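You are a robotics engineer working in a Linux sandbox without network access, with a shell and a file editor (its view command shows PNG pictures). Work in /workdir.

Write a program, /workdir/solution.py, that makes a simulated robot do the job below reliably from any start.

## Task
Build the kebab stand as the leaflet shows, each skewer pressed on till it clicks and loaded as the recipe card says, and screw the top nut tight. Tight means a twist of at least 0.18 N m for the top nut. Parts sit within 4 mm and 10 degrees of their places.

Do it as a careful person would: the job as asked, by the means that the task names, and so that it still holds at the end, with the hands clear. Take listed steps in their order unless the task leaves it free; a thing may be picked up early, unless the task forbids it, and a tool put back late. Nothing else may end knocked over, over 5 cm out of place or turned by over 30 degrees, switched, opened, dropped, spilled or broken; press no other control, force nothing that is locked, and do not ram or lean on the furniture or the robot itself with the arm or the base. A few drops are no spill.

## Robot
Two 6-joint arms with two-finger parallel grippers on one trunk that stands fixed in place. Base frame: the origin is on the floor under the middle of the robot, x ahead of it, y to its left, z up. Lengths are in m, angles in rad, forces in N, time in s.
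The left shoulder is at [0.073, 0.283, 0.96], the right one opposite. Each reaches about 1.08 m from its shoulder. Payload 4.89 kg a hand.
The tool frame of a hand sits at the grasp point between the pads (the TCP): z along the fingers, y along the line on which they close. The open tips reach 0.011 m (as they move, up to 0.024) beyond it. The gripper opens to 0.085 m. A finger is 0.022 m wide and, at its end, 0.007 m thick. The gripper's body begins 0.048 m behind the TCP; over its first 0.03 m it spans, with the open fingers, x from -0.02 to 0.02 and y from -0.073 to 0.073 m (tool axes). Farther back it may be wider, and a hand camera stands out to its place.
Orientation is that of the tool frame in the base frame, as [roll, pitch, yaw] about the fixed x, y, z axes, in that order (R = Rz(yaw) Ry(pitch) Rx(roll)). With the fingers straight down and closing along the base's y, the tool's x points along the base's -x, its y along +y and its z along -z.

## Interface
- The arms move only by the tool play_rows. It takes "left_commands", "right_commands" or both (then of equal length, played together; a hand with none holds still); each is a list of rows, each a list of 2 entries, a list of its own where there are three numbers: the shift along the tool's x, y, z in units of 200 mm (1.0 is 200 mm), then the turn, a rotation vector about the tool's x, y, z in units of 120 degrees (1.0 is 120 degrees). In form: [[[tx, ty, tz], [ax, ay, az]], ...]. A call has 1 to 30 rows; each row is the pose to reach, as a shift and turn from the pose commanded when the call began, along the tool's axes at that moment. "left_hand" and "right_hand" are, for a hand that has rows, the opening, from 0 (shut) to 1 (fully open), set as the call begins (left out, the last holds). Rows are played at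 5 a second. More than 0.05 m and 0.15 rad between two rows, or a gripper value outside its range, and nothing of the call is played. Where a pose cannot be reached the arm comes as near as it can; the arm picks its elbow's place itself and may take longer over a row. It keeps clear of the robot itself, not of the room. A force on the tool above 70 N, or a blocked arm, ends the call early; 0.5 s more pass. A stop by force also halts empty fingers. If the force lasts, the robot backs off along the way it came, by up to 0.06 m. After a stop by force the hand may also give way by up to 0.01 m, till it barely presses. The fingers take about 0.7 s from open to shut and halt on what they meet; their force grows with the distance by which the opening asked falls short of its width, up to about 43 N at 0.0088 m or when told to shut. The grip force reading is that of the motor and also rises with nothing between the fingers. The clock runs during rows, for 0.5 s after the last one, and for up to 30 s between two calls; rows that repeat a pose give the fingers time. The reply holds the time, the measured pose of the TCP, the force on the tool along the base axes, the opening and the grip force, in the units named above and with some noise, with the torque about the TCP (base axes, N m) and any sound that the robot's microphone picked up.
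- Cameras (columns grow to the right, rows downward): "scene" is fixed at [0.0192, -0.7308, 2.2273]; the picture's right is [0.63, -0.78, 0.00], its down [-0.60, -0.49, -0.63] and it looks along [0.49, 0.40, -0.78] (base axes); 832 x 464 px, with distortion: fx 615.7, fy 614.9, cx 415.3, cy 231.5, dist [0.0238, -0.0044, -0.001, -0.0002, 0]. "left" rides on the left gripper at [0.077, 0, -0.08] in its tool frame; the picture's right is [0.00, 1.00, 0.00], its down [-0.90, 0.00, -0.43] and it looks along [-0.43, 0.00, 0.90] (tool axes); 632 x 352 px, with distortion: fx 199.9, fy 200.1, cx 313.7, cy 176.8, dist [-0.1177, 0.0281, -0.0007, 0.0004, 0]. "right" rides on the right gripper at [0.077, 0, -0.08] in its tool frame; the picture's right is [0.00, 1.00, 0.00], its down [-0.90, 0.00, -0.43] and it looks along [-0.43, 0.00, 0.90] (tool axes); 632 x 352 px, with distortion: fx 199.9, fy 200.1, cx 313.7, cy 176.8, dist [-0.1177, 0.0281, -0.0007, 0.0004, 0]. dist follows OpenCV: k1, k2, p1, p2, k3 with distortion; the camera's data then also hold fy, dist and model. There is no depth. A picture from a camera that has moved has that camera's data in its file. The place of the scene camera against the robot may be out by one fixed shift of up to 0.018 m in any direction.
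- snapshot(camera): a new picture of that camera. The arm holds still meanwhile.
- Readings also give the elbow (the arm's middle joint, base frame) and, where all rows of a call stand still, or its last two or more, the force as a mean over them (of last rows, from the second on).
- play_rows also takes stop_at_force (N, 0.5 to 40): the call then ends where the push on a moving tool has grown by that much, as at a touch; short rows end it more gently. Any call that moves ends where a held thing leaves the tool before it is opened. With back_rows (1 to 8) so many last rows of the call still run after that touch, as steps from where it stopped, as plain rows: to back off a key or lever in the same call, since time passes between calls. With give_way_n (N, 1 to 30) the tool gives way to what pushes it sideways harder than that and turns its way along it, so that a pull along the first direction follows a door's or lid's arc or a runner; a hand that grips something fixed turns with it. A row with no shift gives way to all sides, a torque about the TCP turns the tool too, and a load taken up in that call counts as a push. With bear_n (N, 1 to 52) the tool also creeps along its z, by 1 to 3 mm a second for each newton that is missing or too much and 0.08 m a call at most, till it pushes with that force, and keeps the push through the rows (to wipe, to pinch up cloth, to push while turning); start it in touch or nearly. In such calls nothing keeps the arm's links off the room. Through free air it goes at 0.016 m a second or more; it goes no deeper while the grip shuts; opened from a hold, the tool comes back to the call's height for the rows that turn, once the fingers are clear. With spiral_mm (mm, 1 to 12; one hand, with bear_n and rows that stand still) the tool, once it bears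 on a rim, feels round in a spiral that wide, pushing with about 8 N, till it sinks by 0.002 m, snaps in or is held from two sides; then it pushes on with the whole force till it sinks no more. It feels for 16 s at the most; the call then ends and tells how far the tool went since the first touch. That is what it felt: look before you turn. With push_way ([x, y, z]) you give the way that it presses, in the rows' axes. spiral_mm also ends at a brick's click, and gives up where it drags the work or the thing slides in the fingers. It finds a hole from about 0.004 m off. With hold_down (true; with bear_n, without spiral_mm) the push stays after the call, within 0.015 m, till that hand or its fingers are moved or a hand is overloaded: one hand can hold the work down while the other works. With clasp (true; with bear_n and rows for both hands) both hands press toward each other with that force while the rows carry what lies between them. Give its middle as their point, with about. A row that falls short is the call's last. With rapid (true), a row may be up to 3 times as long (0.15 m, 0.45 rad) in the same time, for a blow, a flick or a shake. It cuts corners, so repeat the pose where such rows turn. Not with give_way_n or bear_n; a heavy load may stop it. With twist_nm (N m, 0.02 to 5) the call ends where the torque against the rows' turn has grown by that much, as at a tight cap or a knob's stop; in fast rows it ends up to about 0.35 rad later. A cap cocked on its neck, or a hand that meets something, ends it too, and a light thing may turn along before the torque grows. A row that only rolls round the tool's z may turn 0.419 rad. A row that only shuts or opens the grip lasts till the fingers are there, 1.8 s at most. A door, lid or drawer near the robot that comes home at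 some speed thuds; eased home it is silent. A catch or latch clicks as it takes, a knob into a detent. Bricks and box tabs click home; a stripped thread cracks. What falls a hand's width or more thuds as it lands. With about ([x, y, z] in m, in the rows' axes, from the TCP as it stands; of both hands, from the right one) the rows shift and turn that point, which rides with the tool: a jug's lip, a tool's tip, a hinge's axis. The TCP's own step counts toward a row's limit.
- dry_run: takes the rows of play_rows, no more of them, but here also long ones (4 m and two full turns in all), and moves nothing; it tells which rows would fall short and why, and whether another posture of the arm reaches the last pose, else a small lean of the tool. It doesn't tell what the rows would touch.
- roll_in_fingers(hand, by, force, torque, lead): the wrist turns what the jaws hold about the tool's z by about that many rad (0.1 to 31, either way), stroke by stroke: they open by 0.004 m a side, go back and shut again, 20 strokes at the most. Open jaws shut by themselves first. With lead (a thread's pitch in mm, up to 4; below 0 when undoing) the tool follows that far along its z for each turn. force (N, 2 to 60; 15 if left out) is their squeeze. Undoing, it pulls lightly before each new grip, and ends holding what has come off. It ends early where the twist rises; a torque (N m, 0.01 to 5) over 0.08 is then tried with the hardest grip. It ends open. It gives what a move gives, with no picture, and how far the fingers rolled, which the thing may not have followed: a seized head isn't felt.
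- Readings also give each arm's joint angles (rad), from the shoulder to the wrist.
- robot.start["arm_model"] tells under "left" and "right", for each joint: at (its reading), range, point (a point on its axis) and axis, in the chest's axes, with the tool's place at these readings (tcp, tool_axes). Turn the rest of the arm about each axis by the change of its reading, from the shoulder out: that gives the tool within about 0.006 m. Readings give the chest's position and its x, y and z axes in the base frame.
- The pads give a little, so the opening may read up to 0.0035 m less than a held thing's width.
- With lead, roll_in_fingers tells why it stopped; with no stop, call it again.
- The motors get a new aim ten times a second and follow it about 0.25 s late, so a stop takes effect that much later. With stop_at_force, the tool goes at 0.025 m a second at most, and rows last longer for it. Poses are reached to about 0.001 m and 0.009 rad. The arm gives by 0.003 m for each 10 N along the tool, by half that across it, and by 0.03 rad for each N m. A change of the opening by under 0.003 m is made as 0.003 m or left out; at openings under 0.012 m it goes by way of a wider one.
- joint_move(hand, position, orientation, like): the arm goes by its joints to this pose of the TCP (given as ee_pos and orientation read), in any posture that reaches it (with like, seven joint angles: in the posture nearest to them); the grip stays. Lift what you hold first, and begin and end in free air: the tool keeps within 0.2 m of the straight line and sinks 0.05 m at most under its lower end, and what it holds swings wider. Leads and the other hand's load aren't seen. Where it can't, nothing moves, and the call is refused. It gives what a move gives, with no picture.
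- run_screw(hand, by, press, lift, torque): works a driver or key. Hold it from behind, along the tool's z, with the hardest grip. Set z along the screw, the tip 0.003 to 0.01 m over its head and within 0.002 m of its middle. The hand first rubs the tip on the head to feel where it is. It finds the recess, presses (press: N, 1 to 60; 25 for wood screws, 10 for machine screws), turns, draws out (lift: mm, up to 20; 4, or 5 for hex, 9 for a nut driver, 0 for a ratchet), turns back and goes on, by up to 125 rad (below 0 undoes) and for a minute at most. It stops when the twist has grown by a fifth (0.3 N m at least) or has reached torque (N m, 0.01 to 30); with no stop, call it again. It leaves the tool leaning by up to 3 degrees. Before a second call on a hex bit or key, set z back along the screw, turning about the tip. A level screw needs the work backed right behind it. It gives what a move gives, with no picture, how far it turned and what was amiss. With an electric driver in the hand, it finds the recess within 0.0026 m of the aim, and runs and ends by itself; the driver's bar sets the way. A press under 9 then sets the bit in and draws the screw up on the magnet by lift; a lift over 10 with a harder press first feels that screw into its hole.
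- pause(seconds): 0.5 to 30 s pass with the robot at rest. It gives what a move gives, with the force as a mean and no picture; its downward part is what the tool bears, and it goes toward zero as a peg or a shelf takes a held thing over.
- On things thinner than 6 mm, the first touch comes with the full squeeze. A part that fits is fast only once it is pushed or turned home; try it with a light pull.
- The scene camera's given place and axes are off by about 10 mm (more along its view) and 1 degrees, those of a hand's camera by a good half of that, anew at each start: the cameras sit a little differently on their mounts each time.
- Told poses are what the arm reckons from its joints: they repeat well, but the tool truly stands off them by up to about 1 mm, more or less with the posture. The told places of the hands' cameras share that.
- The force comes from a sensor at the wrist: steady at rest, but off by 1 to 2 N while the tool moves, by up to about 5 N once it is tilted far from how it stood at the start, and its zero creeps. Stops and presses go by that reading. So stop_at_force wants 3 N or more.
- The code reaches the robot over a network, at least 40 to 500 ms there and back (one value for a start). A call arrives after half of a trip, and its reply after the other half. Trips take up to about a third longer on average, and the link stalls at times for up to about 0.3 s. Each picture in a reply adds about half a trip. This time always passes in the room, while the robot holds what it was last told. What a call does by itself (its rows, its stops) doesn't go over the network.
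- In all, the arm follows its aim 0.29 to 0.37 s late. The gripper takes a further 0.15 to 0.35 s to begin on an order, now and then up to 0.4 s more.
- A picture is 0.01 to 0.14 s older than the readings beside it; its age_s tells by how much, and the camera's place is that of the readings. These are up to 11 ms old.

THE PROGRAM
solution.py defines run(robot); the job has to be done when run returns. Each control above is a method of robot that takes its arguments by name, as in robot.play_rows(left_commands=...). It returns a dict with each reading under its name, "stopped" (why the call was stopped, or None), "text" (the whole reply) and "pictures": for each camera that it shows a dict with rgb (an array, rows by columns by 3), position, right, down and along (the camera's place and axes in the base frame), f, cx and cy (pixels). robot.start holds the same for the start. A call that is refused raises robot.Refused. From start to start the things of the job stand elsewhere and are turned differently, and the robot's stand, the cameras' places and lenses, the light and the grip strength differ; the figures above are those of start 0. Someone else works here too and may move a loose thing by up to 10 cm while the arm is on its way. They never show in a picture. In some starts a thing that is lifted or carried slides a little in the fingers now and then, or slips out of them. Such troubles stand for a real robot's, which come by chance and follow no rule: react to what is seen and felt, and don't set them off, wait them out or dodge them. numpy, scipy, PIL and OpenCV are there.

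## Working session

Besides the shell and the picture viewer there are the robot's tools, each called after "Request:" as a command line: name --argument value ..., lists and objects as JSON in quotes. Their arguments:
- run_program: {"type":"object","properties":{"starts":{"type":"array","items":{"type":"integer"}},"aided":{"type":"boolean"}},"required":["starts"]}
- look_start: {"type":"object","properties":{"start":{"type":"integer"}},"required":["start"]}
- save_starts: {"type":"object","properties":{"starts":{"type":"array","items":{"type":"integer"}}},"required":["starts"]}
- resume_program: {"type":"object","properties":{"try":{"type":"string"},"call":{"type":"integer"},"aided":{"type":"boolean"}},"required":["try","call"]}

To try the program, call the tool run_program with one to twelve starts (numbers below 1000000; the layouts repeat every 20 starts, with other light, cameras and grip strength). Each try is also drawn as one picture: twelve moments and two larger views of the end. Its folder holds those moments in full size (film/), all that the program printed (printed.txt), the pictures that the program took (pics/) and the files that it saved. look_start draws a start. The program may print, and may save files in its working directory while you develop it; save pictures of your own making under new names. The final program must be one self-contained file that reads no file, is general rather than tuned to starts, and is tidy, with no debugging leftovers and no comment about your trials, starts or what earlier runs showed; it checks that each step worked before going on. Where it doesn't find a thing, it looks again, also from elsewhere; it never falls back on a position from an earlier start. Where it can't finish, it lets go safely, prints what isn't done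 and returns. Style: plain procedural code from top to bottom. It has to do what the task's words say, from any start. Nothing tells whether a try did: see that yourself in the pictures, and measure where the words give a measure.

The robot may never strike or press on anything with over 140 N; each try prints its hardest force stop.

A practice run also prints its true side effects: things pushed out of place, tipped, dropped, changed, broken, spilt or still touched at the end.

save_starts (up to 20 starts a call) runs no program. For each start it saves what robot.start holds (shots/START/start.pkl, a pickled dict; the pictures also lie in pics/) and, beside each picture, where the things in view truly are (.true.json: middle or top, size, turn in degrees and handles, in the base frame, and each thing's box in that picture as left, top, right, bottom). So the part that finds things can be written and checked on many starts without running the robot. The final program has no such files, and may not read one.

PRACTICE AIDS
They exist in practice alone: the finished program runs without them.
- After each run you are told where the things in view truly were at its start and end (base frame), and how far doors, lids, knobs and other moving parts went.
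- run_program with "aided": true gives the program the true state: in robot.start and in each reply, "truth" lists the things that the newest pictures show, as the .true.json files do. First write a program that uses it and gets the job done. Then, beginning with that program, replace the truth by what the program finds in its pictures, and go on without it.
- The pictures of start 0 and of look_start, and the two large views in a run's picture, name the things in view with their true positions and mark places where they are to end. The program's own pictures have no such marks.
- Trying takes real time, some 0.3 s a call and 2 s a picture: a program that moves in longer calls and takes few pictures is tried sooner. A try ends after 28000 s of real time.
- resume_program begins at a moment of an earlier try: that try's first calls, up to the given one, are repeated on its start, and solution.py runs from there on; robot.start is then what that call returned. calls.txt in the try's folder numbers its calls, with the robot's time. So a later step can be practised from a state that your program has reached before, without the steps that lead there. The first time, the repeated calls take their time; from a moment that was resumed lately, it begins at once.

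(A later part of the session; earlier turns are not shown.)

```bash
cd /workdir && ls src dev && wc -l src/* && cat build.sh && cat src/a_head.py src/c_plan.py
```

```text
dev:
base.py
c1.py
c2.py
c3.py
c4.py
cam.py
card.py
carry.py
ctx.sh
d1.py
d2.py
d3.py
d4.py
d5.py
d6.py
data.py
drop.py
e1.py
e2.py
e3.py
e4.py
e5.py
e6.py
e7.py
e8.py
f1.py
f2.py
f3.py
f4.py
f5.py
f6.py
f7.py
f8.py
f9.py
fallen.py
g1.py
g2.py
g3.py
g4.py
gx.py
h1.py
h2.py
h3.py
h4.py
helpers.py
index.pk
k1.py
k2.py
k3.py
lib.py
light.py
mkset.py
mock.py
mont.py
n1.py
p1.py
p2.py
p3.py
shp.py
stress.py
tail.py
tops.py
tops2.py
v1.py
v2.py
v3.py
v4.py
v5.py
v6.py
vv.py
x1.py
x2.py
x3.py
x4.py
x5.py
x6.py
x7.py
x8.py
zoom.py

src:
a_head.py
b_vision.py
c_plan.py
d_fallen.py
d_move.py
e_survey.py
f_steps.py
  113 src/a_head.py
  502 src/b_vision.py
  303 src/c_plan.py
  210 src/d_fallen.py
  121 src/d_move.py
  127 src/e_survey.py
  429 src/f_steps.py
 1805 total
#!/bin/bash
# usage: build.sh [dev [extra.py]]
cd /workdir; cat src/[a-y]_*.py > solution.py
if [ "$1" = dev ]; then cat dev/tail.py >> solution.py; [ -n "$2" ] && cat dev/$2 >> solution.py; fi
python3 -c "import ast;ast.parse(open('/workdir/solution.py').read())" && wc -l solution.py
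"""Build the kebab stand: skewers, four layers of food, holder, butter cup and top nut.

Only the hand cameras are used. A hand's pose is [x, y, z, yaw, tilt]: the tool points straight down at
tilt 0, and leans about its closing axis otherwise. A thing's pose is the 4x4 frame of the middle of its
underside. Lengths are in m, angles in rad.
"""
import heapq
import itertools
from types import SimpleNamespace

import cv2
import numpy as np
from scipy import ndimage
from scipy.optimize import least_squares
from scipy.spatial.distance import cdist
from scipy.spatial.transform import Rotation

# ---------------------------------------------------------------- the workplace and the parts

SIDE = {"right": -1, "left": 1}
TABLE, BOARD = 0.740, 0.748                 # heights of the table top and the cutting board
BOARD_HALF = (0.15, 0.13)                   # half the board's length and width
RACK_FLOOR, PAN_FLOOR = 0.745, 0.744        # where a skewer's foot stands in the rack, and the stand's pan
TABLE_COLOUR = np.array([0.298, 0.386, 0.5])
WORK_AREA = (0.50, 1.24, -0.80, 0.70)       # x from, x to, y from, y to
SIGN_LEAN, SIGN_HEIGHT = 0.5, 0.27          # leaflet and recipe card: set-back per height, and height

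FOODS = ("corn", "onion", "courgette", "tomato")
SIZE = {  # radius, height
    "corn": (0.024, 0.026), "onion": (0.0225, 0.017), "courgette": (0.0205, 0.019), "tomato": (0.020, 0.022),
    "skewer": (0.011, 0.132), "holder": (0.012, 0.018), "cup": (0.027, 0.022), "nut": (0.017, 0.028),
    "stand": (0.091, 0.172), "rack": (0.075, 0.015), "board": (0.195, 0.008),
}
USUAL_LEAN = 0.3                            # of a piece that lies across the board's edge
HOLE_SHADE = 0.0006                         # how far under a piece's top its hole looks darkest
PEG_RADIUS = 0.052
PEG_ANGLES = np.radians([210, 90, -30])     # LEFT, BACK and RIGHT on the card, counted from the handle
PEG_TOP, PEG_SEAT, FOOT_HEIGHT = 0.760, 0.750, 0.018
COLLAR_TOP, POST_TOP = 0.860, 0.912
POST_PARTS = ("holder", "cup", "nut")
THREAD_PITCH = 0.001
ATTEMPTS = 8                                # for each step of the job

UP = np.array([0.0, 0.0, 1.0])
NO_BALLS = np.zeros((0, 4))                 # bodies are modelled as balls: x, y, z, radius
job = SimpleNamespace()


class Trouble(Exception):
    """A step did not work out; it may be tried again."""


# ---------------------------------------------------------------- geometry

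def wrap(angle, period=2 * np.pi):
    return (angle + period / 2) % period - period / 2


def heading(angle):
    angle = np.asarray(angle, float)
    return np.stack([np.cos(angle), np.sin(angle), np.zeros_like(angle)], -1)


def frame(position, yaw=0.0):
    result = np.eye(4)
    result[:3, :3] = Rotation.from_rotvec(UP * yaw).as_matrix()
    result[:3, 3] = position
    return result


def yaw_of(pose):
    return np.arctan2(pose[1, 0], pose[0, 0])


def lean_of(pose):
    return np.arccos(np.clip(pose[2, 2], -1, 1))


def apply(pose, points):
    return np.asarray(points) @ pose[:3, :3].T + pose[:3, 3]


def tool_frames(poses):
    """4x4 frames of the tool for one or many hand poses."""
    poses = np.asarray(poses, float)
    ahead, tilt = heading(poses[..., 3]), poses[..., 4, None]
    result = np.zeros(poses.shape[:-1] + (4, 4))
    result[..., :3, 0] = -np.cos(tilt) * ahead - np.sin(tilt) * UP
    result[..., :3, 1] = heading(poses[..., 3] + np.pi / 2)
    result[..., :3, 2] = np.sin(tilt) * ahead - np.cos(tilt) * UP
    result[..., :3, 3] = poses[..., :3]
    result[..., 3, 3] = 1
    return result


def finger_reach(width):
    return 0.024 - 0.013 * ((width - 0.012) / 0.073) ** 2


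def gripper_boxes(width):
    """Low and high corners of boxes round the half of the hand on the tool's +y side."""
    tip, pad = finger_reach(width), width / 2
    boxes = np.array([
        [-0.011, pad, tip - 0.012, 0.011, pad + 0.009, tip],
        [-0.011, pad, -0.020, 0.011, pad + 0.014, tip - 0.012],
        [-0.020, max(pad - 0.012, 0.006), -0.048, 0.020, pad + 0.032, -0.017],
        [-0.020, -0.01, -0.100, 0.020, 0.073, -0.048],
        [-0.038, -0.01, -0.140, 0.038, 0.040, -0.080],
        [-0.056, -0.01, -0.122, -0.030, 0.018, -0.078],
        [0.057, -0.01, -0.120, 0.099, 0.018, -0.078],
        [0.030, -0.01, -0.130, 0.072, 0.018, -0.098]])
    return boxes[:, :3], boxes[:, 3:]



# ---------------------------------------------------------------- room for the arm

GRIP = {  # height of the grip on the thing, its depth beyond the TCP, the thing's width there, opening to hold with
    "skewer": (0.112, 0.0, 0.005, 0.0), "holder": (0.015, 0.015, 0.024, 0.0),
    "cup": (0.010, 0.015, 0.054, 0.048), "nut": (0.017, 0.015, 0.033, 0.0),
    "corn": (0.010, 0.015, 0.048, 0.043), "onion": (0.011, 0.015, 0.045, 0.040),
    "courgette": (0.011, 0.015, 0.041, 0.036), "tomato": (0.011, 0.015, 0.040, 0.034),
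}
PLAY = 0.014                                # how much wider than a thing the fingers open for it
HOVER = 0.055                               # how far over a grip the hand stops to look
PARKED = {hand: np.array([0.5, 0.5 * side, 1.05, 0.0, 0.0]) for hand, side in SIDE.items()}


def row_of_balls(start, end, radius):
    count = 2 + int(np.linalg.norm(np.subtract(end, start)) / max(radius, 0.005))
    return np.insert(np.linspace(start, end, count), 3, radius, 1)


def ring_of_balls(ring, height, radius):
    count = 2 + int(2 * np.pi * ring / max(1.3 * radius, 0.007))
    return np.insert(ring * heading(np.arange(count) * 2 * np.pi / count) + height * UP, 3, radius, 1)


def balls_of(kind, pose):
    """Balls that make up a thing at this pose."""
    radius, height = SIZE[kind]
    if kind == "stand":
        parts = [ring_of_balls(0.089, 0.016, 0.005), row_of_balls((0.1, 0, 0.012), (0.14, 0, 0.012), 0.014),
                 row_of_balls((0, 0, 0), (0, 0, height - 0.003), 0.003), [(0, 0, COLLAR_TOP - TABLE - 0.004, 0.009)],
                 np.insert(PEG_RADIUS * heading(PEG_ANGLES) + (PEG_TOP - TABLE - 0.005) * UP, 3, 0.005, 1)]
    elif kind == "rack":
        parts = [row_of_balls((-0.068, y, 0.007), (0.068, y, 0.007), 0.009) for y in (-0.018, 0.018)]
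    elif kind == "skewer":
        parts = [row_of_balls((0, 0, 0.02), (0, 0, height - 0.003), 0.003), [(0, 0, 0.011, radius)]]
    elif kind == "holder":
        parts = [row_of_balls((0, 0, 0.002), 0.057 * heading(step * 2 * np.pi / 3), 0.004) for step in range(3)]
        parts.append([(0, 0, 0.009, radius)])
    else:
        parts = [ring_of_balls(radius - 0.006, level, 0.006) for level in (0.006, height - 0.006)]
        parts.append([(0, 0, height / 2, height / 2)])
    balls = np.concatenate(parts)
    return np.column_stack([apply(pose, balls[:, :3]), balls[:, 3]])


def sign_balls():
    """Balls along the faces of the signs, which lean back and may overhang to the side."""
    parts = []
    for height in np.arange(0.005, SIGN_HEIGHT, 0.02):
        foot = ndimage.minimum_filter1d(job.signs[:, 0], 1 + 2 * int(0.2 * height / CELL))
        face = np.broadcast_arrays(foot + SIGN_LEAN * height + 0.016, job.signs[:, 1], TABLE + height - 0.007, 0.016)
        parts.append(np.column_stack(face)[::9])
    return np.concatenate(parts)


def obstacles(without=None):
    things = [thing for thing in job.things if thing is not without and thing is not job.held]
    return np.concatenate([sign_balls()] + [balls_of(thing.kind, thing.pose) for thing in things])


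def arm_layout(hand, poses):
    """For each hand pose, how much reach the arm has to spare, and points along its wrist and forearm."""
    tools = tool_frames(poses)
    along, shoulder = tools[:, :3, 2], job.shoulder[hand]
    wrist = tools[:, :3, 3] - 0.242 * along
    distance = np.linalg.norm((wrist - shoulder)[:, :2], axis=1)
    azimuth = np.arctan2(*(wrist - shoulder)[:, 1::-1].T) + SIDE[hand] * np.arcsin(np.minimum(0.134 / distance, 1))
    across = heading(azimuth + np.pi / 2)
    link = np.cross(along, across)
    link /= np.linalg.norm(link, axis=1, keepdims=True)
    knuckle = wrist - 0.1 * link
    forearm_end = knuckle + SIDE[hand] * 0.134 * across
    span = np.linalg.norm(forearm_end - shoulder, axis=1, keepdims=True)
    back = (shoulder - forearm_end) / span
    bend = np.arccos(np.clip((span ** 2 + 0.392 ** 2 - 0.425 ** 2) / (2 * 0.392 * span), -1, 1))
    forearm = np.cos(bend) * back + np.sin(bend) * np.cross(across, back)
    roll = np.arctan2(np.sum(link * tools[:, :3, 1], 1), -np.sum(link * tools[:, :3, 0], 1))
    roll = poses[:, 3] - azimuth + wrap(-roll - poses[:, 3] + azimuth)
    spare = [0.808 - span[:, 0], span[:, 0] - 0.25, 0.1 * (2.95 - abs(roll)), SIDE[hand] * poses[:, 1] + 0.33]
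    points = [wrist + 0.06 * along, wrist + 0.03 * along, (knuckle + forearm_end) / 2]
    points += [wrist - length * link for length in (0, 0.04, 0.08, 0.115)]
    points += [forearm_end + length * forearm for length in (0, 0.05, 0.1, 0.15, 0.2, 0.25)]
    return np.min(spare, 0), np.stack(points, 1)


def clearance(hand, poses, width, balls, load=NO_BALLS, overreach=0.0):
    """For each hand pose, the room round the hand, the arm and the load (in the tool's frame); -1 if out of reach."""
    spare, arm = arm_layout(hand, poses)
    reached, room = spare > -overreach, np.full(len(poses), -1.0)
    if not reached.any():
        return room
    tools, arm = tool_frames(poses[reached]), arm[reached]
    low, high = gripper_boxes(width)
    corners = np.where(np.array(list(itertools.product((0, 1), repeat=3)))[:, None], low, high).reshape(-1, 3)
    corners = np.concatenate([corners, corners * [1, -1, 1], load[:, :3] - load[:, 3:] * [0, 0, 0.5]])
    outer = np.einsum("pij,cj->pci", tools[:, :3, :3], corners) + tools[:, None, :3, 3]
    tall = balls[balls[:, 2] > arm[..., 2].min() - 0.12]
    to_arm = (cdist(arm.reshape(-1, 3), tall[:, :3]) - tall[:, 3]).reshape(len(arm), -1).min(1, initial=1)
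    gaps = [4 * (outer[..., 2] - floor_under(outer)).min(1), (np.minimum(to_arm, arm[..., 2].min(1) - BOARD) - 0.048) / 2]
    near = balls[cdist(tools[:, :3, 3] - 0.05 * tools[:, :3, 2], balls[:, :3]).min(0) < 0.16 + load[:, 2].max(initial=0)]
    local = np.einsum("pbi,pij->pbj", near[:, :3] - tools[:, None, :3, 3], tools[:, :3, :3]).astype(np.float32)
    for ball in load:
        gaps.append((np.linalg.norm(local - ball[:3], axis=-1) - near[:, 3]).min(1, initial=1) - ball[3])
    local[..., 1] = abs(local[..., 1])
    for box in zip(low, high):
        gaps.append((np.linalg.norm(local - local.clip(*box), axis=-1) - near[:, 3]).min(1, initial=1))
    room[reached] = np.min(gaps, 0)
    return room


def between(start, end, step=0.009):
    """Evenly spaced hand poses from one to the other."""
    return np.linspace(start, end, 2 + int(way_length(start, end) / step))


def way_length(start, end):
    change = np.subtract(end, start)
    return np.hypot(np.linalg.norm(change[..., :3], axis=-1), 0.15 * np.linalg.norm(change[..., 3:], axis=-1))


def plan_way(hand, start, goal, width, load):
    """The corners of a short way with room to spare from one hand pose to another."""
    balls, nodes = obstacles(), [start, goal]
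    for end, other in ((start, goal), (goal, start)):
        inward = np.arctan2(*(job.shoulder[hand] - end[:3])[1::-1])
        shifts = [np.zeros(3)] + [back * heading(inward + turn) for back in (0.04, 0.1, 0.2) for turn in (-0.8, 0, 0.8)]
        for rise, shift, source in itertools.product((0.0, 0.03, 0.07, 0.12, 0.19), shifts, (end, other)):
            nodes.append([*(end[:3] + rise * UP + shift), *source[3:]])
    nodes = np.array(nodes)
    overreach = max(0.002 - arm_layout(hand, nodes[:1])[0][0], 0.004)
    room = clearance(hand, nodes, width, balls, load, overreach)

    def wanted(poses, margin):
        near_ends = [room[end] - 0.002 + 5 * margin * way_length(poses, nodes[end]) for end in (0, 1)]
        return np.minimum(np.minimum(near_ends[0], np.maximum(near_ends[1], 0.0)), margin).clip(min(room[0] - 0.002, 0))

    def clear(poses, margin):
        return np.all(clearance(hand, poses, width, balls, load, overreach) >= wanted(poses, margin))

    def over_table(poses):
        return not len(load) or table_margin(poses).min() > min(0.05, table_margin(nodes[:2]).min() - 0.005)

    for margin in (0.025, 0.012, 0.004):
        open_nodes = set(np.flatnonzero((room > wanted(nodes, margin)) & (nodes[:, 2] < 1.15))) | {0, 1}
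        queue = [(0.0, 0.0, [0])]
        for _ in range(20000):
            if not queue:
                break
            _, length, route = heapq.heappop(queue)
            if route[-1] not in open_nodes:
                continue
            poses = between(nodes[route[-2:][0]], nodes[route[-1]])
            if not over_table(poses) or not clear(poses, margin):
                continue
            if route[-1] == 1:
                return nodes[route[1:]]
            open_nodes.remove(route[-1])
            for index in open_nodes:
                total = length + way_length(nodes[route[-1]], nodes[index]) + 0.05
                heapq.heappush(queue, (total + 2 * way_length(nodes[index], goal), total, route + [index]))
    raise Trouble(f"the {hand} hand has no clear way to where it has to go")


# ---------------------------------------------------------------- choosing how to take a thing

TILTS = np.radians([0, -5, 5, -10, -15, 10, -20, -25, 15, -32, -39, -46])
YAWS = np.radians(np.arange(-210, 211, 10))
STROKE = np.pi / 3                          # the nut is turned by whole flats


def grip_poses(kind, places, yaws, tilt):
    """Hand poses that hold a thing which stands at these places, as [place, yaw, 5]."""
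    height, depth = GRIP[kind][:2]
    poses = np.zeros((len(places), len(yaws), 5))
    poses[..., 3], poses[..., 4] = yaws, tilt
    poses[..., :3] = np.array(places)[:, None] + (height + 0.008 * abs(np.sin(tilt)) * (depth > 0)) * UP
    poses[..., :3] -= depth * tool_frames(poses)[..., :3, 2]
    return poses


def way_down_costs(hand, kind, poses, balls, least=0.002):
    """The cost of coming down through grip poses as far as each of them; infinite where there is no room."""
    room = np.minimum(*[clearance(hand, poses.reshape(-1, 5), GRIP[kind][2] + play, balls) for play in (0, PLAY)])
    room = np.minimum.accumulate(room.reshape(poses.shape[:2]))
    return np.where(room > least, 2 * np.maximum(1 - room / 0.014, 0) ** 2 + 0.05 * abs(poses[..., 3]), np.inf)


def pick_options(hand, thing, tilt, balls):
    """The grips on a thing, one for each yaw, and their costs."""
    place, yaws = middle_of(thing), YAWS
    leaning = lean_of(thing.pose) > 0.1
    place[2] = BOARD - 0.002 if leaning else thing.pose[2, 3]
    if thing.kind == "nut":
        yaws = wrap(yaw_of(thing.pose) + STROKE / 2, STROKE) + STROKE * np.arange(-3, 4)
    poses = grip_poses(thing.kind, place + np.outer([HOVER, HOVER / 2, 0], UP), yaws, tilt)
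    costs = way_down_costs(hand, thing.kind, poses, balls)[-1]
    costs += 2 * leaning * np.sin(yaws - yaw_of(thing.pose)) ** 2
    costs += 0.5 * (thing.kind == "holder") * (1 - np.cos(3 * (yaws + np.pi - yaw_of(thing.pose))))
    return poses[-1], costs


def place_options(hand, kind, goal, yaws, tilt, balls):
    """For each yaw, the best height at which to let go of a thing at its goal, and the cost."""
    heights = np.linspace(goal.hover, goal.release[0], 2 + int((goal.hover - goal.release[0]) / 0.011))
    places = [(*goal.place, height) for height in heights]
    costs = way_down_costs(hand, kind, grip_poses(kind, places, yaws, tilt), balls)
    costs += np.where(heights > goal.release[1] + 1e-6, np.inf, 20 * (heights - heights[-1]))[:, None]
    if kind == "nut":
        costs += way_down_costs(hand, kind, grip_poses(kind, places, yaws - STROKE, tilt), balls)
    if goal.on_stand:
        eyes = np.append(goal.place, TABLE) - 0.077 * heading(yaws)
        costs += 3 * np.linalg.norm(eyes - job.stand.pose[:3, 3], axis=1)
        costs += 0.25 * (1 + np.cos(yaws - yaw_of(job.stand.pose)))
    return heights[costs.argmin(0)], costs.min(0)


def plan_carry(thing, goal, hands=SIDE):
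    """The cheapest way to take a thing and bring it to a goal with one hand, or None."""
    balls, best = obstacles(thing), SimpleNamespace(cost=np.inf)
    for tilt, hand in itertools.product(TILTS, hands):
        cost = max(4 * tilt, -2 * tilt) + 0.1 * (hand != job.hand) - 0.5 * SIDE[hand] * (thing.pose[1, 3] + goal.place[1])
        if cost > best.cost:
            continue
        grips, pick_costs = pick_options(hand, thing, tilt, balls)
        if np.isinf(pick_costs).all():
            continue
        yaws = YAWS
        if thing.kind == "holder" and goal.on_stand:
            yaws = YAWS + wrap(goal.yaw - yaw_of(thing.pose), YAWS[1] - YAWS[0])
        releases, place_costs = place_options(hand, thing.kind, goal, yaws, tilt, balls)
        turns = yaws - grips[:, 3, None]
        costs = cost + pick_costs[:, None] + place_costs + 0.1 * abs(turns)
        if thing.kind == "holder" and goal.on_stand:
            costs[abs(wrap(turns - goal.yaw + yaw_of(thing.pose), 2 * np.pi / 3)) > 0.01] = np.inf
        pick, place = np.unravel_index(costs.argmin(), costs.shape)
        if costs.min() < best.cost:
            best = SimpleNamespace(cost=costs.min(), hand=hand, grip=grips[pick], yaw=yaws[place], tilt=tilt,
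                                   release=releases[place], goal=goal)
    return best if best.cost < np.inf else None


def stack(peg):
    """What is on a peg, or with None on the post, from the bottom up."""
    things = [thing for thing in job.things if thing.placed and thing.peg == peg and thing is not job.stand]
    return sorted(things, key=lambda thing: thing.pose[2, 3])


def stand_goal(kind, peg=None):
    """Where a thing goes on the stand, and its heights: over its rod, at the rod's end, when let go, and seated."""
    place, yaw = job.stand.pose[:2, 3], yaw_of(job.stand.pose) + PEG_ANGLES[0]
    if peg is not None:
        place = apply(job.stand.pose, PEG_RADIUS * heading(PEG_ANGLES[peg]))[:2]
    if kind == "skewer":
        entry, seat = PEG_TOP, PEG_SEAT
    elif kind in FOODS:
        entry = PEG_SEAT + SIZE["skewer"][1]
        seat = PEG_SEAT + FOOT_HEIGHT + sum(SIZE[thing.kind][1] for thing in stack(peg)[1:])
    else:
        entry = POST_TOP
        seat = COLLAR_TOP + sum(SIZE[part][1] for part in POST_PARTS[:POST_PARTS.index(kind)])
    release = np.maximum(seat + 0.008, (0.81, entry - 0.035)) if kind in FOODS else (seat, seat)
    return SimpleNamespace(place=place, yaw=yaw, hover=entry + (0.05 if kind == "skewer" else 0.015), entry=entry,
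                           release=release, seat=seat, on_stand=True, peg=peg)


def free_spots(thing):
    """Goals on the flat table or board with room all round them, those near the stand and the robot first."""
    spots = ground_grid(0.02, 0.76).reshape(-1, 3)
    balls, radius = obstacles(thing), 0.06 if thing.kind in ("holder", "skewer") else SIZE[thing.kind][0]
    room = (cdist(spots, balls[:, :3]) - balls[:, 3]).min(1) - radius
    edge = board_distance(spots)
    free = (room > 0.02) & (table_margin(spots) > radius + 0.025) & (sign_margin(spots) > 0.08)
    free &= (edge > radius + 0.01) | (edge < -radius - 0.005) & (thing.kind != "skewer")
    free &= np.linalg.norm(spots[:, :2] - job.stand.pose[:2, 3], axis=1) > 0.12
    cost = np.linalg.norm(spots - [0.7, 0.05, 0.76], axis=1) + 0.5 * np.linalg.norm(spots - thing.pose[:3, 3], axis=1)
    goals = []
    for index in np.argsort(cost - 4 * np.minimum(room, 0.05)):
        if free[index] and all(np.linalg.norm(spots[index, :2] - goal.place) > 0.05 for goal in goals):
            level = BOARD if edge[index] < 0 else TABLE
            goals.append(SimpleNamespace(place=spots[index, :2], hover=level + 0.04, release=(level, level),
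                                         seat=level, on_stand=False))
    return goals


def plan_step(pieces, goal):
    """Which of these things to take and how: straight to the goal, or to a spot from where that is easier."""
    options = [(plan_carry(thing, goal), thing) for thing in pieces if lean_of(thing.pose) < 0.1]
    options = [(plan.cost, plan, thing) for plan, thing in options if plan]
    if not any(cost < 2.4 for cost, _, _ in options) and pieces[0].kind != "skewer":
        for thing in pieces:
            pose = thing.pose
            for spot in free_spots(thing)[:10]:
                plan = plan_carry(thing, spot)
                thing.pose = frame([*spot.place, spot.seat], yaw_of(pose))
                onward = plan and plan_carry(thing, goal)
                thing.pose = pose
                if onward:
                    options.append((plan.cost + onward.cost + 0.5, plan, thing))
                    break
    if not options:
        raise Trouble(f"no hand can bring the {pieces[0].kind} to its place")
    return min(options, key=lambda option: option[0])[1:]
```

```bash
cd /workdir && cat src/d_move.py src/e_survey.py
```

```text
# ---------------------------------------------------------------- moving

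def note(reply):
    """Keep the newest readings."""
    for hand, side in SIDE.items():
        tool = frame(reply[f"{hand}_ee_pos"])
        tool[:3, :3] = Rotation.from_euler("xyz", reply[f"{hand}_orientation"]).as_matrix()
        joints = reply[f"{hand}_joint angles"]
        rolled = side * (joints[6] - joints[0])
        yaw = rolled + wrap(np.arctan2(-tool[0, 1], tool[1, 1]) - rolled)
        job.tool[hand], job.width[hand] = tool, reply[f"{hand}_gripper_width"]
        job.pose[hand] = np.array([*tool[:3, 3], yaw, np.arctan2(-tool[2, 0], -tool[2, 2])])
    job.reply, job.clicked = reply, job.clicked or "snap" in str(reply.get("heard"))


def send(hand, tools, **options):
    """Send the tool through these frames. Tells why the call ended early, if it did."""
    steps = np.linalg.inv(job.tool[hand]) @ tools
    turns = Rotation.from_matrix(steps[:, :3, :3]).as_rotvec() / np.radians(120)
    rows = np.stack([steps[:, :3, 3] / 0.2, turns], 1).round(6).tolist()
    try:
        note(job.robot.play_rows(**{f"{hand}_commands": rows}, **options))
    except job.robot.Refused as refusal:
        raise Trouble(f"the robot refused a move: {refusal}")
    return job.reply["stopped"]


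def wait(hand, rows=3):
    send(hand, np.array([job.tool[hand]] * rows))


def grips(hand, kind):
    """Whether the fingers feel a thing of this kind between them."""
    width, force = GRIP[kind][2], job.reply[f"{hand}_gripper_force"]
    return max(width - 0.006, 0.002) < job.width[hand] < width + 0.004 and force > 1.5


def play(hand, tools, **options):
    """Send the tool through these frames. Tells whether a touch or a twist has ended the call early."""
    stopped = send(hand, tools, **options)
    if stopped and "left the tool" in stopped:
        wait(hand, 6)
        stopped = None
        if job.held and grips(hand, job.held.kind):
            raise Trouble(f"the {job.held.kind} has shifted in the {hand} hand")
    if job.held and not grips(hand, job.held.kind):
        kind, job.held = job.held.kind, None
        job.dropped.add(kind)
        raise Trouble(f"the {kind} slipped out of the {hand} hand")
    if stopped and not options.keys() & {"stop_at_force", "twist_nm", "bear_n"}:
        raise Trouble(f"the {hand} arm was stopped: {stopped}")
    return bool(stopped)


def eased(count):
    """The shares of a way that rows have covered if they start and end softly, and one row at rest."""
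    share = np.append(np.arange(1, count + 1) / count, 1.0)
    return share ** 2 * (3 - 2 * share)


def move(hand, goal):
    """Go straight to a hand pose."""
    change = goal - job.pose[hand]
    count = 2 + int(max(np.linalg.norm(change[:3]) / 0.03, np.linalg.norm(change[3:]) / 0.09))
    legs = 1 + count // 27
    for end in np.linspace(job.pose[hand], goal, legs + 1)[1:]:
        start = job.pose[hand]
        play(hand, tool_frames(start + np.outer(eased(1 + count // legs), end - start)))
    if way_length(job.pose[hand], goal) > 0.012:
        raise Trouble(f"the {hand} hand did not get where it was sent")


def shift(hand, offset):
    """Move the hand by this much without turning it. An arm that was pressing on something needs a second go."""
    goal = job.tool[hand][:3, 3] + offset
    for _ in range(3):
        shares = eased(1 + int(np.linalg.norm(offset) / 0.015))
        play(hand, np.array([frame(share * offset) for share in shares]) @ job.tool[hand])
        offset = goal - job.tool[hand][:3, 3]
        if np.linalg.norm(offset) < 0.003:
            return
    raise Trouble(f"the {hand} hand did not get where it was sent")


def rise_to(hand, height):
    """Go straight up to this height, or as far as the arm reaches."""
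    rises = np.arange(0, height - job.pose[hand][2] + 0.002, 0.002)
    spare = arm_layout(hand, job.pose[hand] + np.outer(rises, [0, 0, 1, 0, 0]))[0]
    if np.any(spare > -0.006):
        shift(hand, rises[spare > -0.006][-1] * UP)


def lower(hand, depth, step, force=4):
    """Lower the hand by this much, in rows of this length. Tells whether it touched something on the way."""
    depths = np.linspace(0, depth, min(2 + int(abs(depth) / step), 30))[1:]
    return play(hand, np.array([frame(-down * UP) for down in depths]) @ job.tool[hand], stop_at_force=force)


def set_opening(hand, width):
    play(hand, job.tool[hand][None], **{f"{hand}_hand": min(width / 0.085, 1.0)})


def downward(hand):
    """The way straight down, in the tool's axes."""
    return (-job.tool[hand][2, :3]).tolist()


def travel(hand, goal):
    """Take a clear way to a hand pose; the other hand goes out of the way first."""
    if hand != job.hand:
        travel(job.hand, PARKED[job.hand])
        job.hand = hand
    load = balls_of(job.held.kind, job.grasp) if job.held else NO_BALLS
    for corner in plan_way(hand, job.pose[hand], goal, job.width[hand], load):
        move(hand, corner)


def look(hand):
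    return make_view(hand, job.robot.snapshot(camera=hand)["pictures"][hand], job.tool[hand], job.width[hand])


# ---------------------------------------------------------------- looking over the table

SURVEY = {
    "right": [(0.68, -0.52, 1.03, 0, 0), (0.80, -0.50, 1.02, 1.5, 0), (0.78, -0.32, 1.0, 0, 0),
              (0.82, -0.22, 1.01, -1.5, 0), (0.72, 0.02, 0.98, -1.9, -0.1), (0.72, 0.02, 1.0, -0.9, 0),
              (0.70, -0.12, 1.03, 0, 0.1), (0.72, 0.05, 0.98, 0, 0.35), (0.72, 0.05, 0.98, 1.2, 0),
              (0.74, 0.05, 0.98, 2.2, -0.1), (0.78, 0.05, 0.98, 3.0, -0.5)],
    "left": [(0.68, 0.42, 1.03, 0, 0), (0.74, 0.28, 1.0, 0.9, 0), (0.76, 0.25, 0.98, 1.9, -0.1),
             (0.76, 0.05, 1.0, 0, 0), (0.76, 0.22, 0.98, -1.2, 0), (0.78, 0.22, 0.98, -2.2, -0.1),
             (0.84, 0.22, 0.98, -3.0, -0.5)],
}
OTHER_PLACES = [(0, 0, 0, 0, 0), (-0.04, 0.05, 0.01, 0.2, -0.1), (-0.02, -0.05, 0.02, -0.2, 0.1)]
CARD_VIEWS = [(0.78, 0.15, 1.02, 0, 0.75), (0.72, 0.25, 1.04, 0, 0.7), (0.72, 0.02, 1.04, 0, 0.7)]
TURNS = {"stand": np.radians([-4, -2, 0, 2, 4]), "board": np.radians([-3, -1.5, 0, 1.5, 3]),
         "holder": np.radians([-4, 0, 4]), "nut": np.radians(np.arange(-30, 30, 6))}


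def new_thing(kind, pose):
    return SimpleNamespace(kind=kind, pose=pose, placed=False, peg=None, plan=None)


def loose(kind):
    return [thing for thing in job.things if thing.kind == kind and not thing.placed]


def lacking(kind):
    """Whether fewer things of this kind are known than the job needs."""
    needed = ["skewer"] * 3 + sum(job.recipe, []) + list(POST_PARTS)
    return sum(thing.kind == kind for thing in job.things) < needed.count(kind)


def middle_of(thing):
    return apply(thing.pose, SIZE[thing.kind][1] / 2 * UP)


def steep_views(views, place):
    offsets = [camera(view)[0] - place for view in views]
    steepness = np.array([offset[2] / np.linalg.norm(offset) for offset in offsets])
    return [view for view, steep in zip(views, steepness) if steep > min(0.78, steepness.max() - 0.1)]


def move_stand(pose):
    """Note where the stand is now, with all that is on it."""
    change = pose @ np.linalg.inv(job.stand.pose)
    for thing in job.things:
        if thing.placed:
            thing.pose = change @ thing.pose
    job.stand.pose = pose


def survey():
    """Look over the whole table with both hands, each time from other places, and note where everything is."""
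    views = []
    for hand in sorted(SIDE, key=lambda hand: hand != job.hand):
        set_opening(hand, 0.085)
        poses = np.add(SURVEY[hand], OTHER_PLACES[job.surveys % len(OTHER_PLACES)])
        for pose in poses[clearance(hand, poses, 0.085, obstacles()) > 0.01]:
            travel(hand, pose)
            views.append(look(hand))
    job.surveys += 1
    for hand in SIDE.keys() - job.calibrated:
        calibrate(hand, [view for view in views if view.hand == hand])
        job.calibrated.add(hand)
    take_stock(views)
    job.first_views = job.first_views or views
    return views


def look_round(thing):
    """Views of a thing from all round, from as low and as near as the hand on its side can get."""
    middle, views = middle_of(thing), []
    hand = "left" if middle[1] > 0 else "right"
    inward = unit((job.shoulder[hand] - middle) * [1, 1, 0])
    spots = [(*middle[:2], TABLE + SIZE[thing.kind][1] + 0.09)]
    spots += [(*(middle + pull * inward)[:2], 0.97) for pull in (0, 0.05, 0.1, 0.15, 0.2)]
    set_opening(hand, 0.085)
    for yaw in np.radians(np.arange(150, -151, -60)) * (1 if job.pose[hand][3] > 0 else -1):
        poses = np.array([(*(spot - 0.05 * heading(yaw)), yaw, 0) for spot in spots])
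        for pose in poses[clearance(hand, poses, 0.085, obstacles()) > 0.02][:1]:
            travel(hand, pose)
            views.append(look(hand))
    if len(views) < 3:
        raise Trouble(f"the fallen {thing.kind} is out of reach")
    return views


def take_stock(views):
    high, low = colour_maps(views, 0.76), colour_maps(views, 0.743)
    _, place, yaw = candidates("board", low, 1)[0]
    job.board = measure("board", frame([*place, TABLE], yaw), views, 0.012, TURNS["board"])[0]
    find_table(low)
    allowed = on_table(high["grid"])

    _, place, yaw = candidates("stand", high, 1, allowed)[0]
    pose, share = measure("stand", frame([*place, TABLE], yaw), steep_views(views, [*place, TABLE]), 0.01, TURNS["stand"])
    if share < 0.4:
        raise Trouble("the stand is not to be seen")
    move_stand(pose)
    guesses = [("skewer", thing.pose) for thing in loose("skewer") if thing.pose[2, 3] < TABLE + 0.002]
    job.things = [job.stand] + [thing for thing in job.things if thing.placed and thing is not job.stand]
    allowed &= np.linalg.norm(high["grid"][..., :2] - pose[:2, 3], axis=-1) > SIZE["stand"][0] + 0.01

    _, place, yaw = candidates("rack", high, 1, allowed)[0]
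    rack = new_thing("rack", frame([*place, TABLE], yaw))
    guesses += [("skewer", rack.pose @ frame([slot, 0, RACK_FLOOR - TABLE])) for slot in (-0.05, 0, 0.05)]
    for kind in POST_PARTS:
        if len(stack(None)) <= POST_PARTS.index(kind):
            for _, place, yaw in candidates(kind, low if kind == "holder" else high, 3, allowed):
                guesses.append((kind, frame([*place, BOARD if board_distance(place) < 0 else TABLE], yaw)))
    for kind, pose in guesses:
        pose, share = measure(kind, pose, steep_views(views, pose[:3, 3]), 0.008, TURNS.get(kind, (0.0,)))
        if share > 0.5 and (kind == "skewer" or not loose(kind)):
            job.things.append(new_thing(kind, pose))
    job.things += [new_thing(kind, food_pose(kind, place, views)) for kind, place in food_candidates(high, 4, allowed)]
    job.things.append(rack)
    find_table(low, job.things)


def learn_recipe():
    job.card_looks += 1
    travel("left", np.array(CARD_VIEWS[(job.card_looks - 1) % len(CARD_VIEWS)], float))
    job.recipe = read_recipe(look("left"))
    for kind in ("skewer", *FOODS, *POST_PARTS):
        if lacking(kind):
            raise Trouble(f"a {kind} that the job needs is not to be seen")
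```

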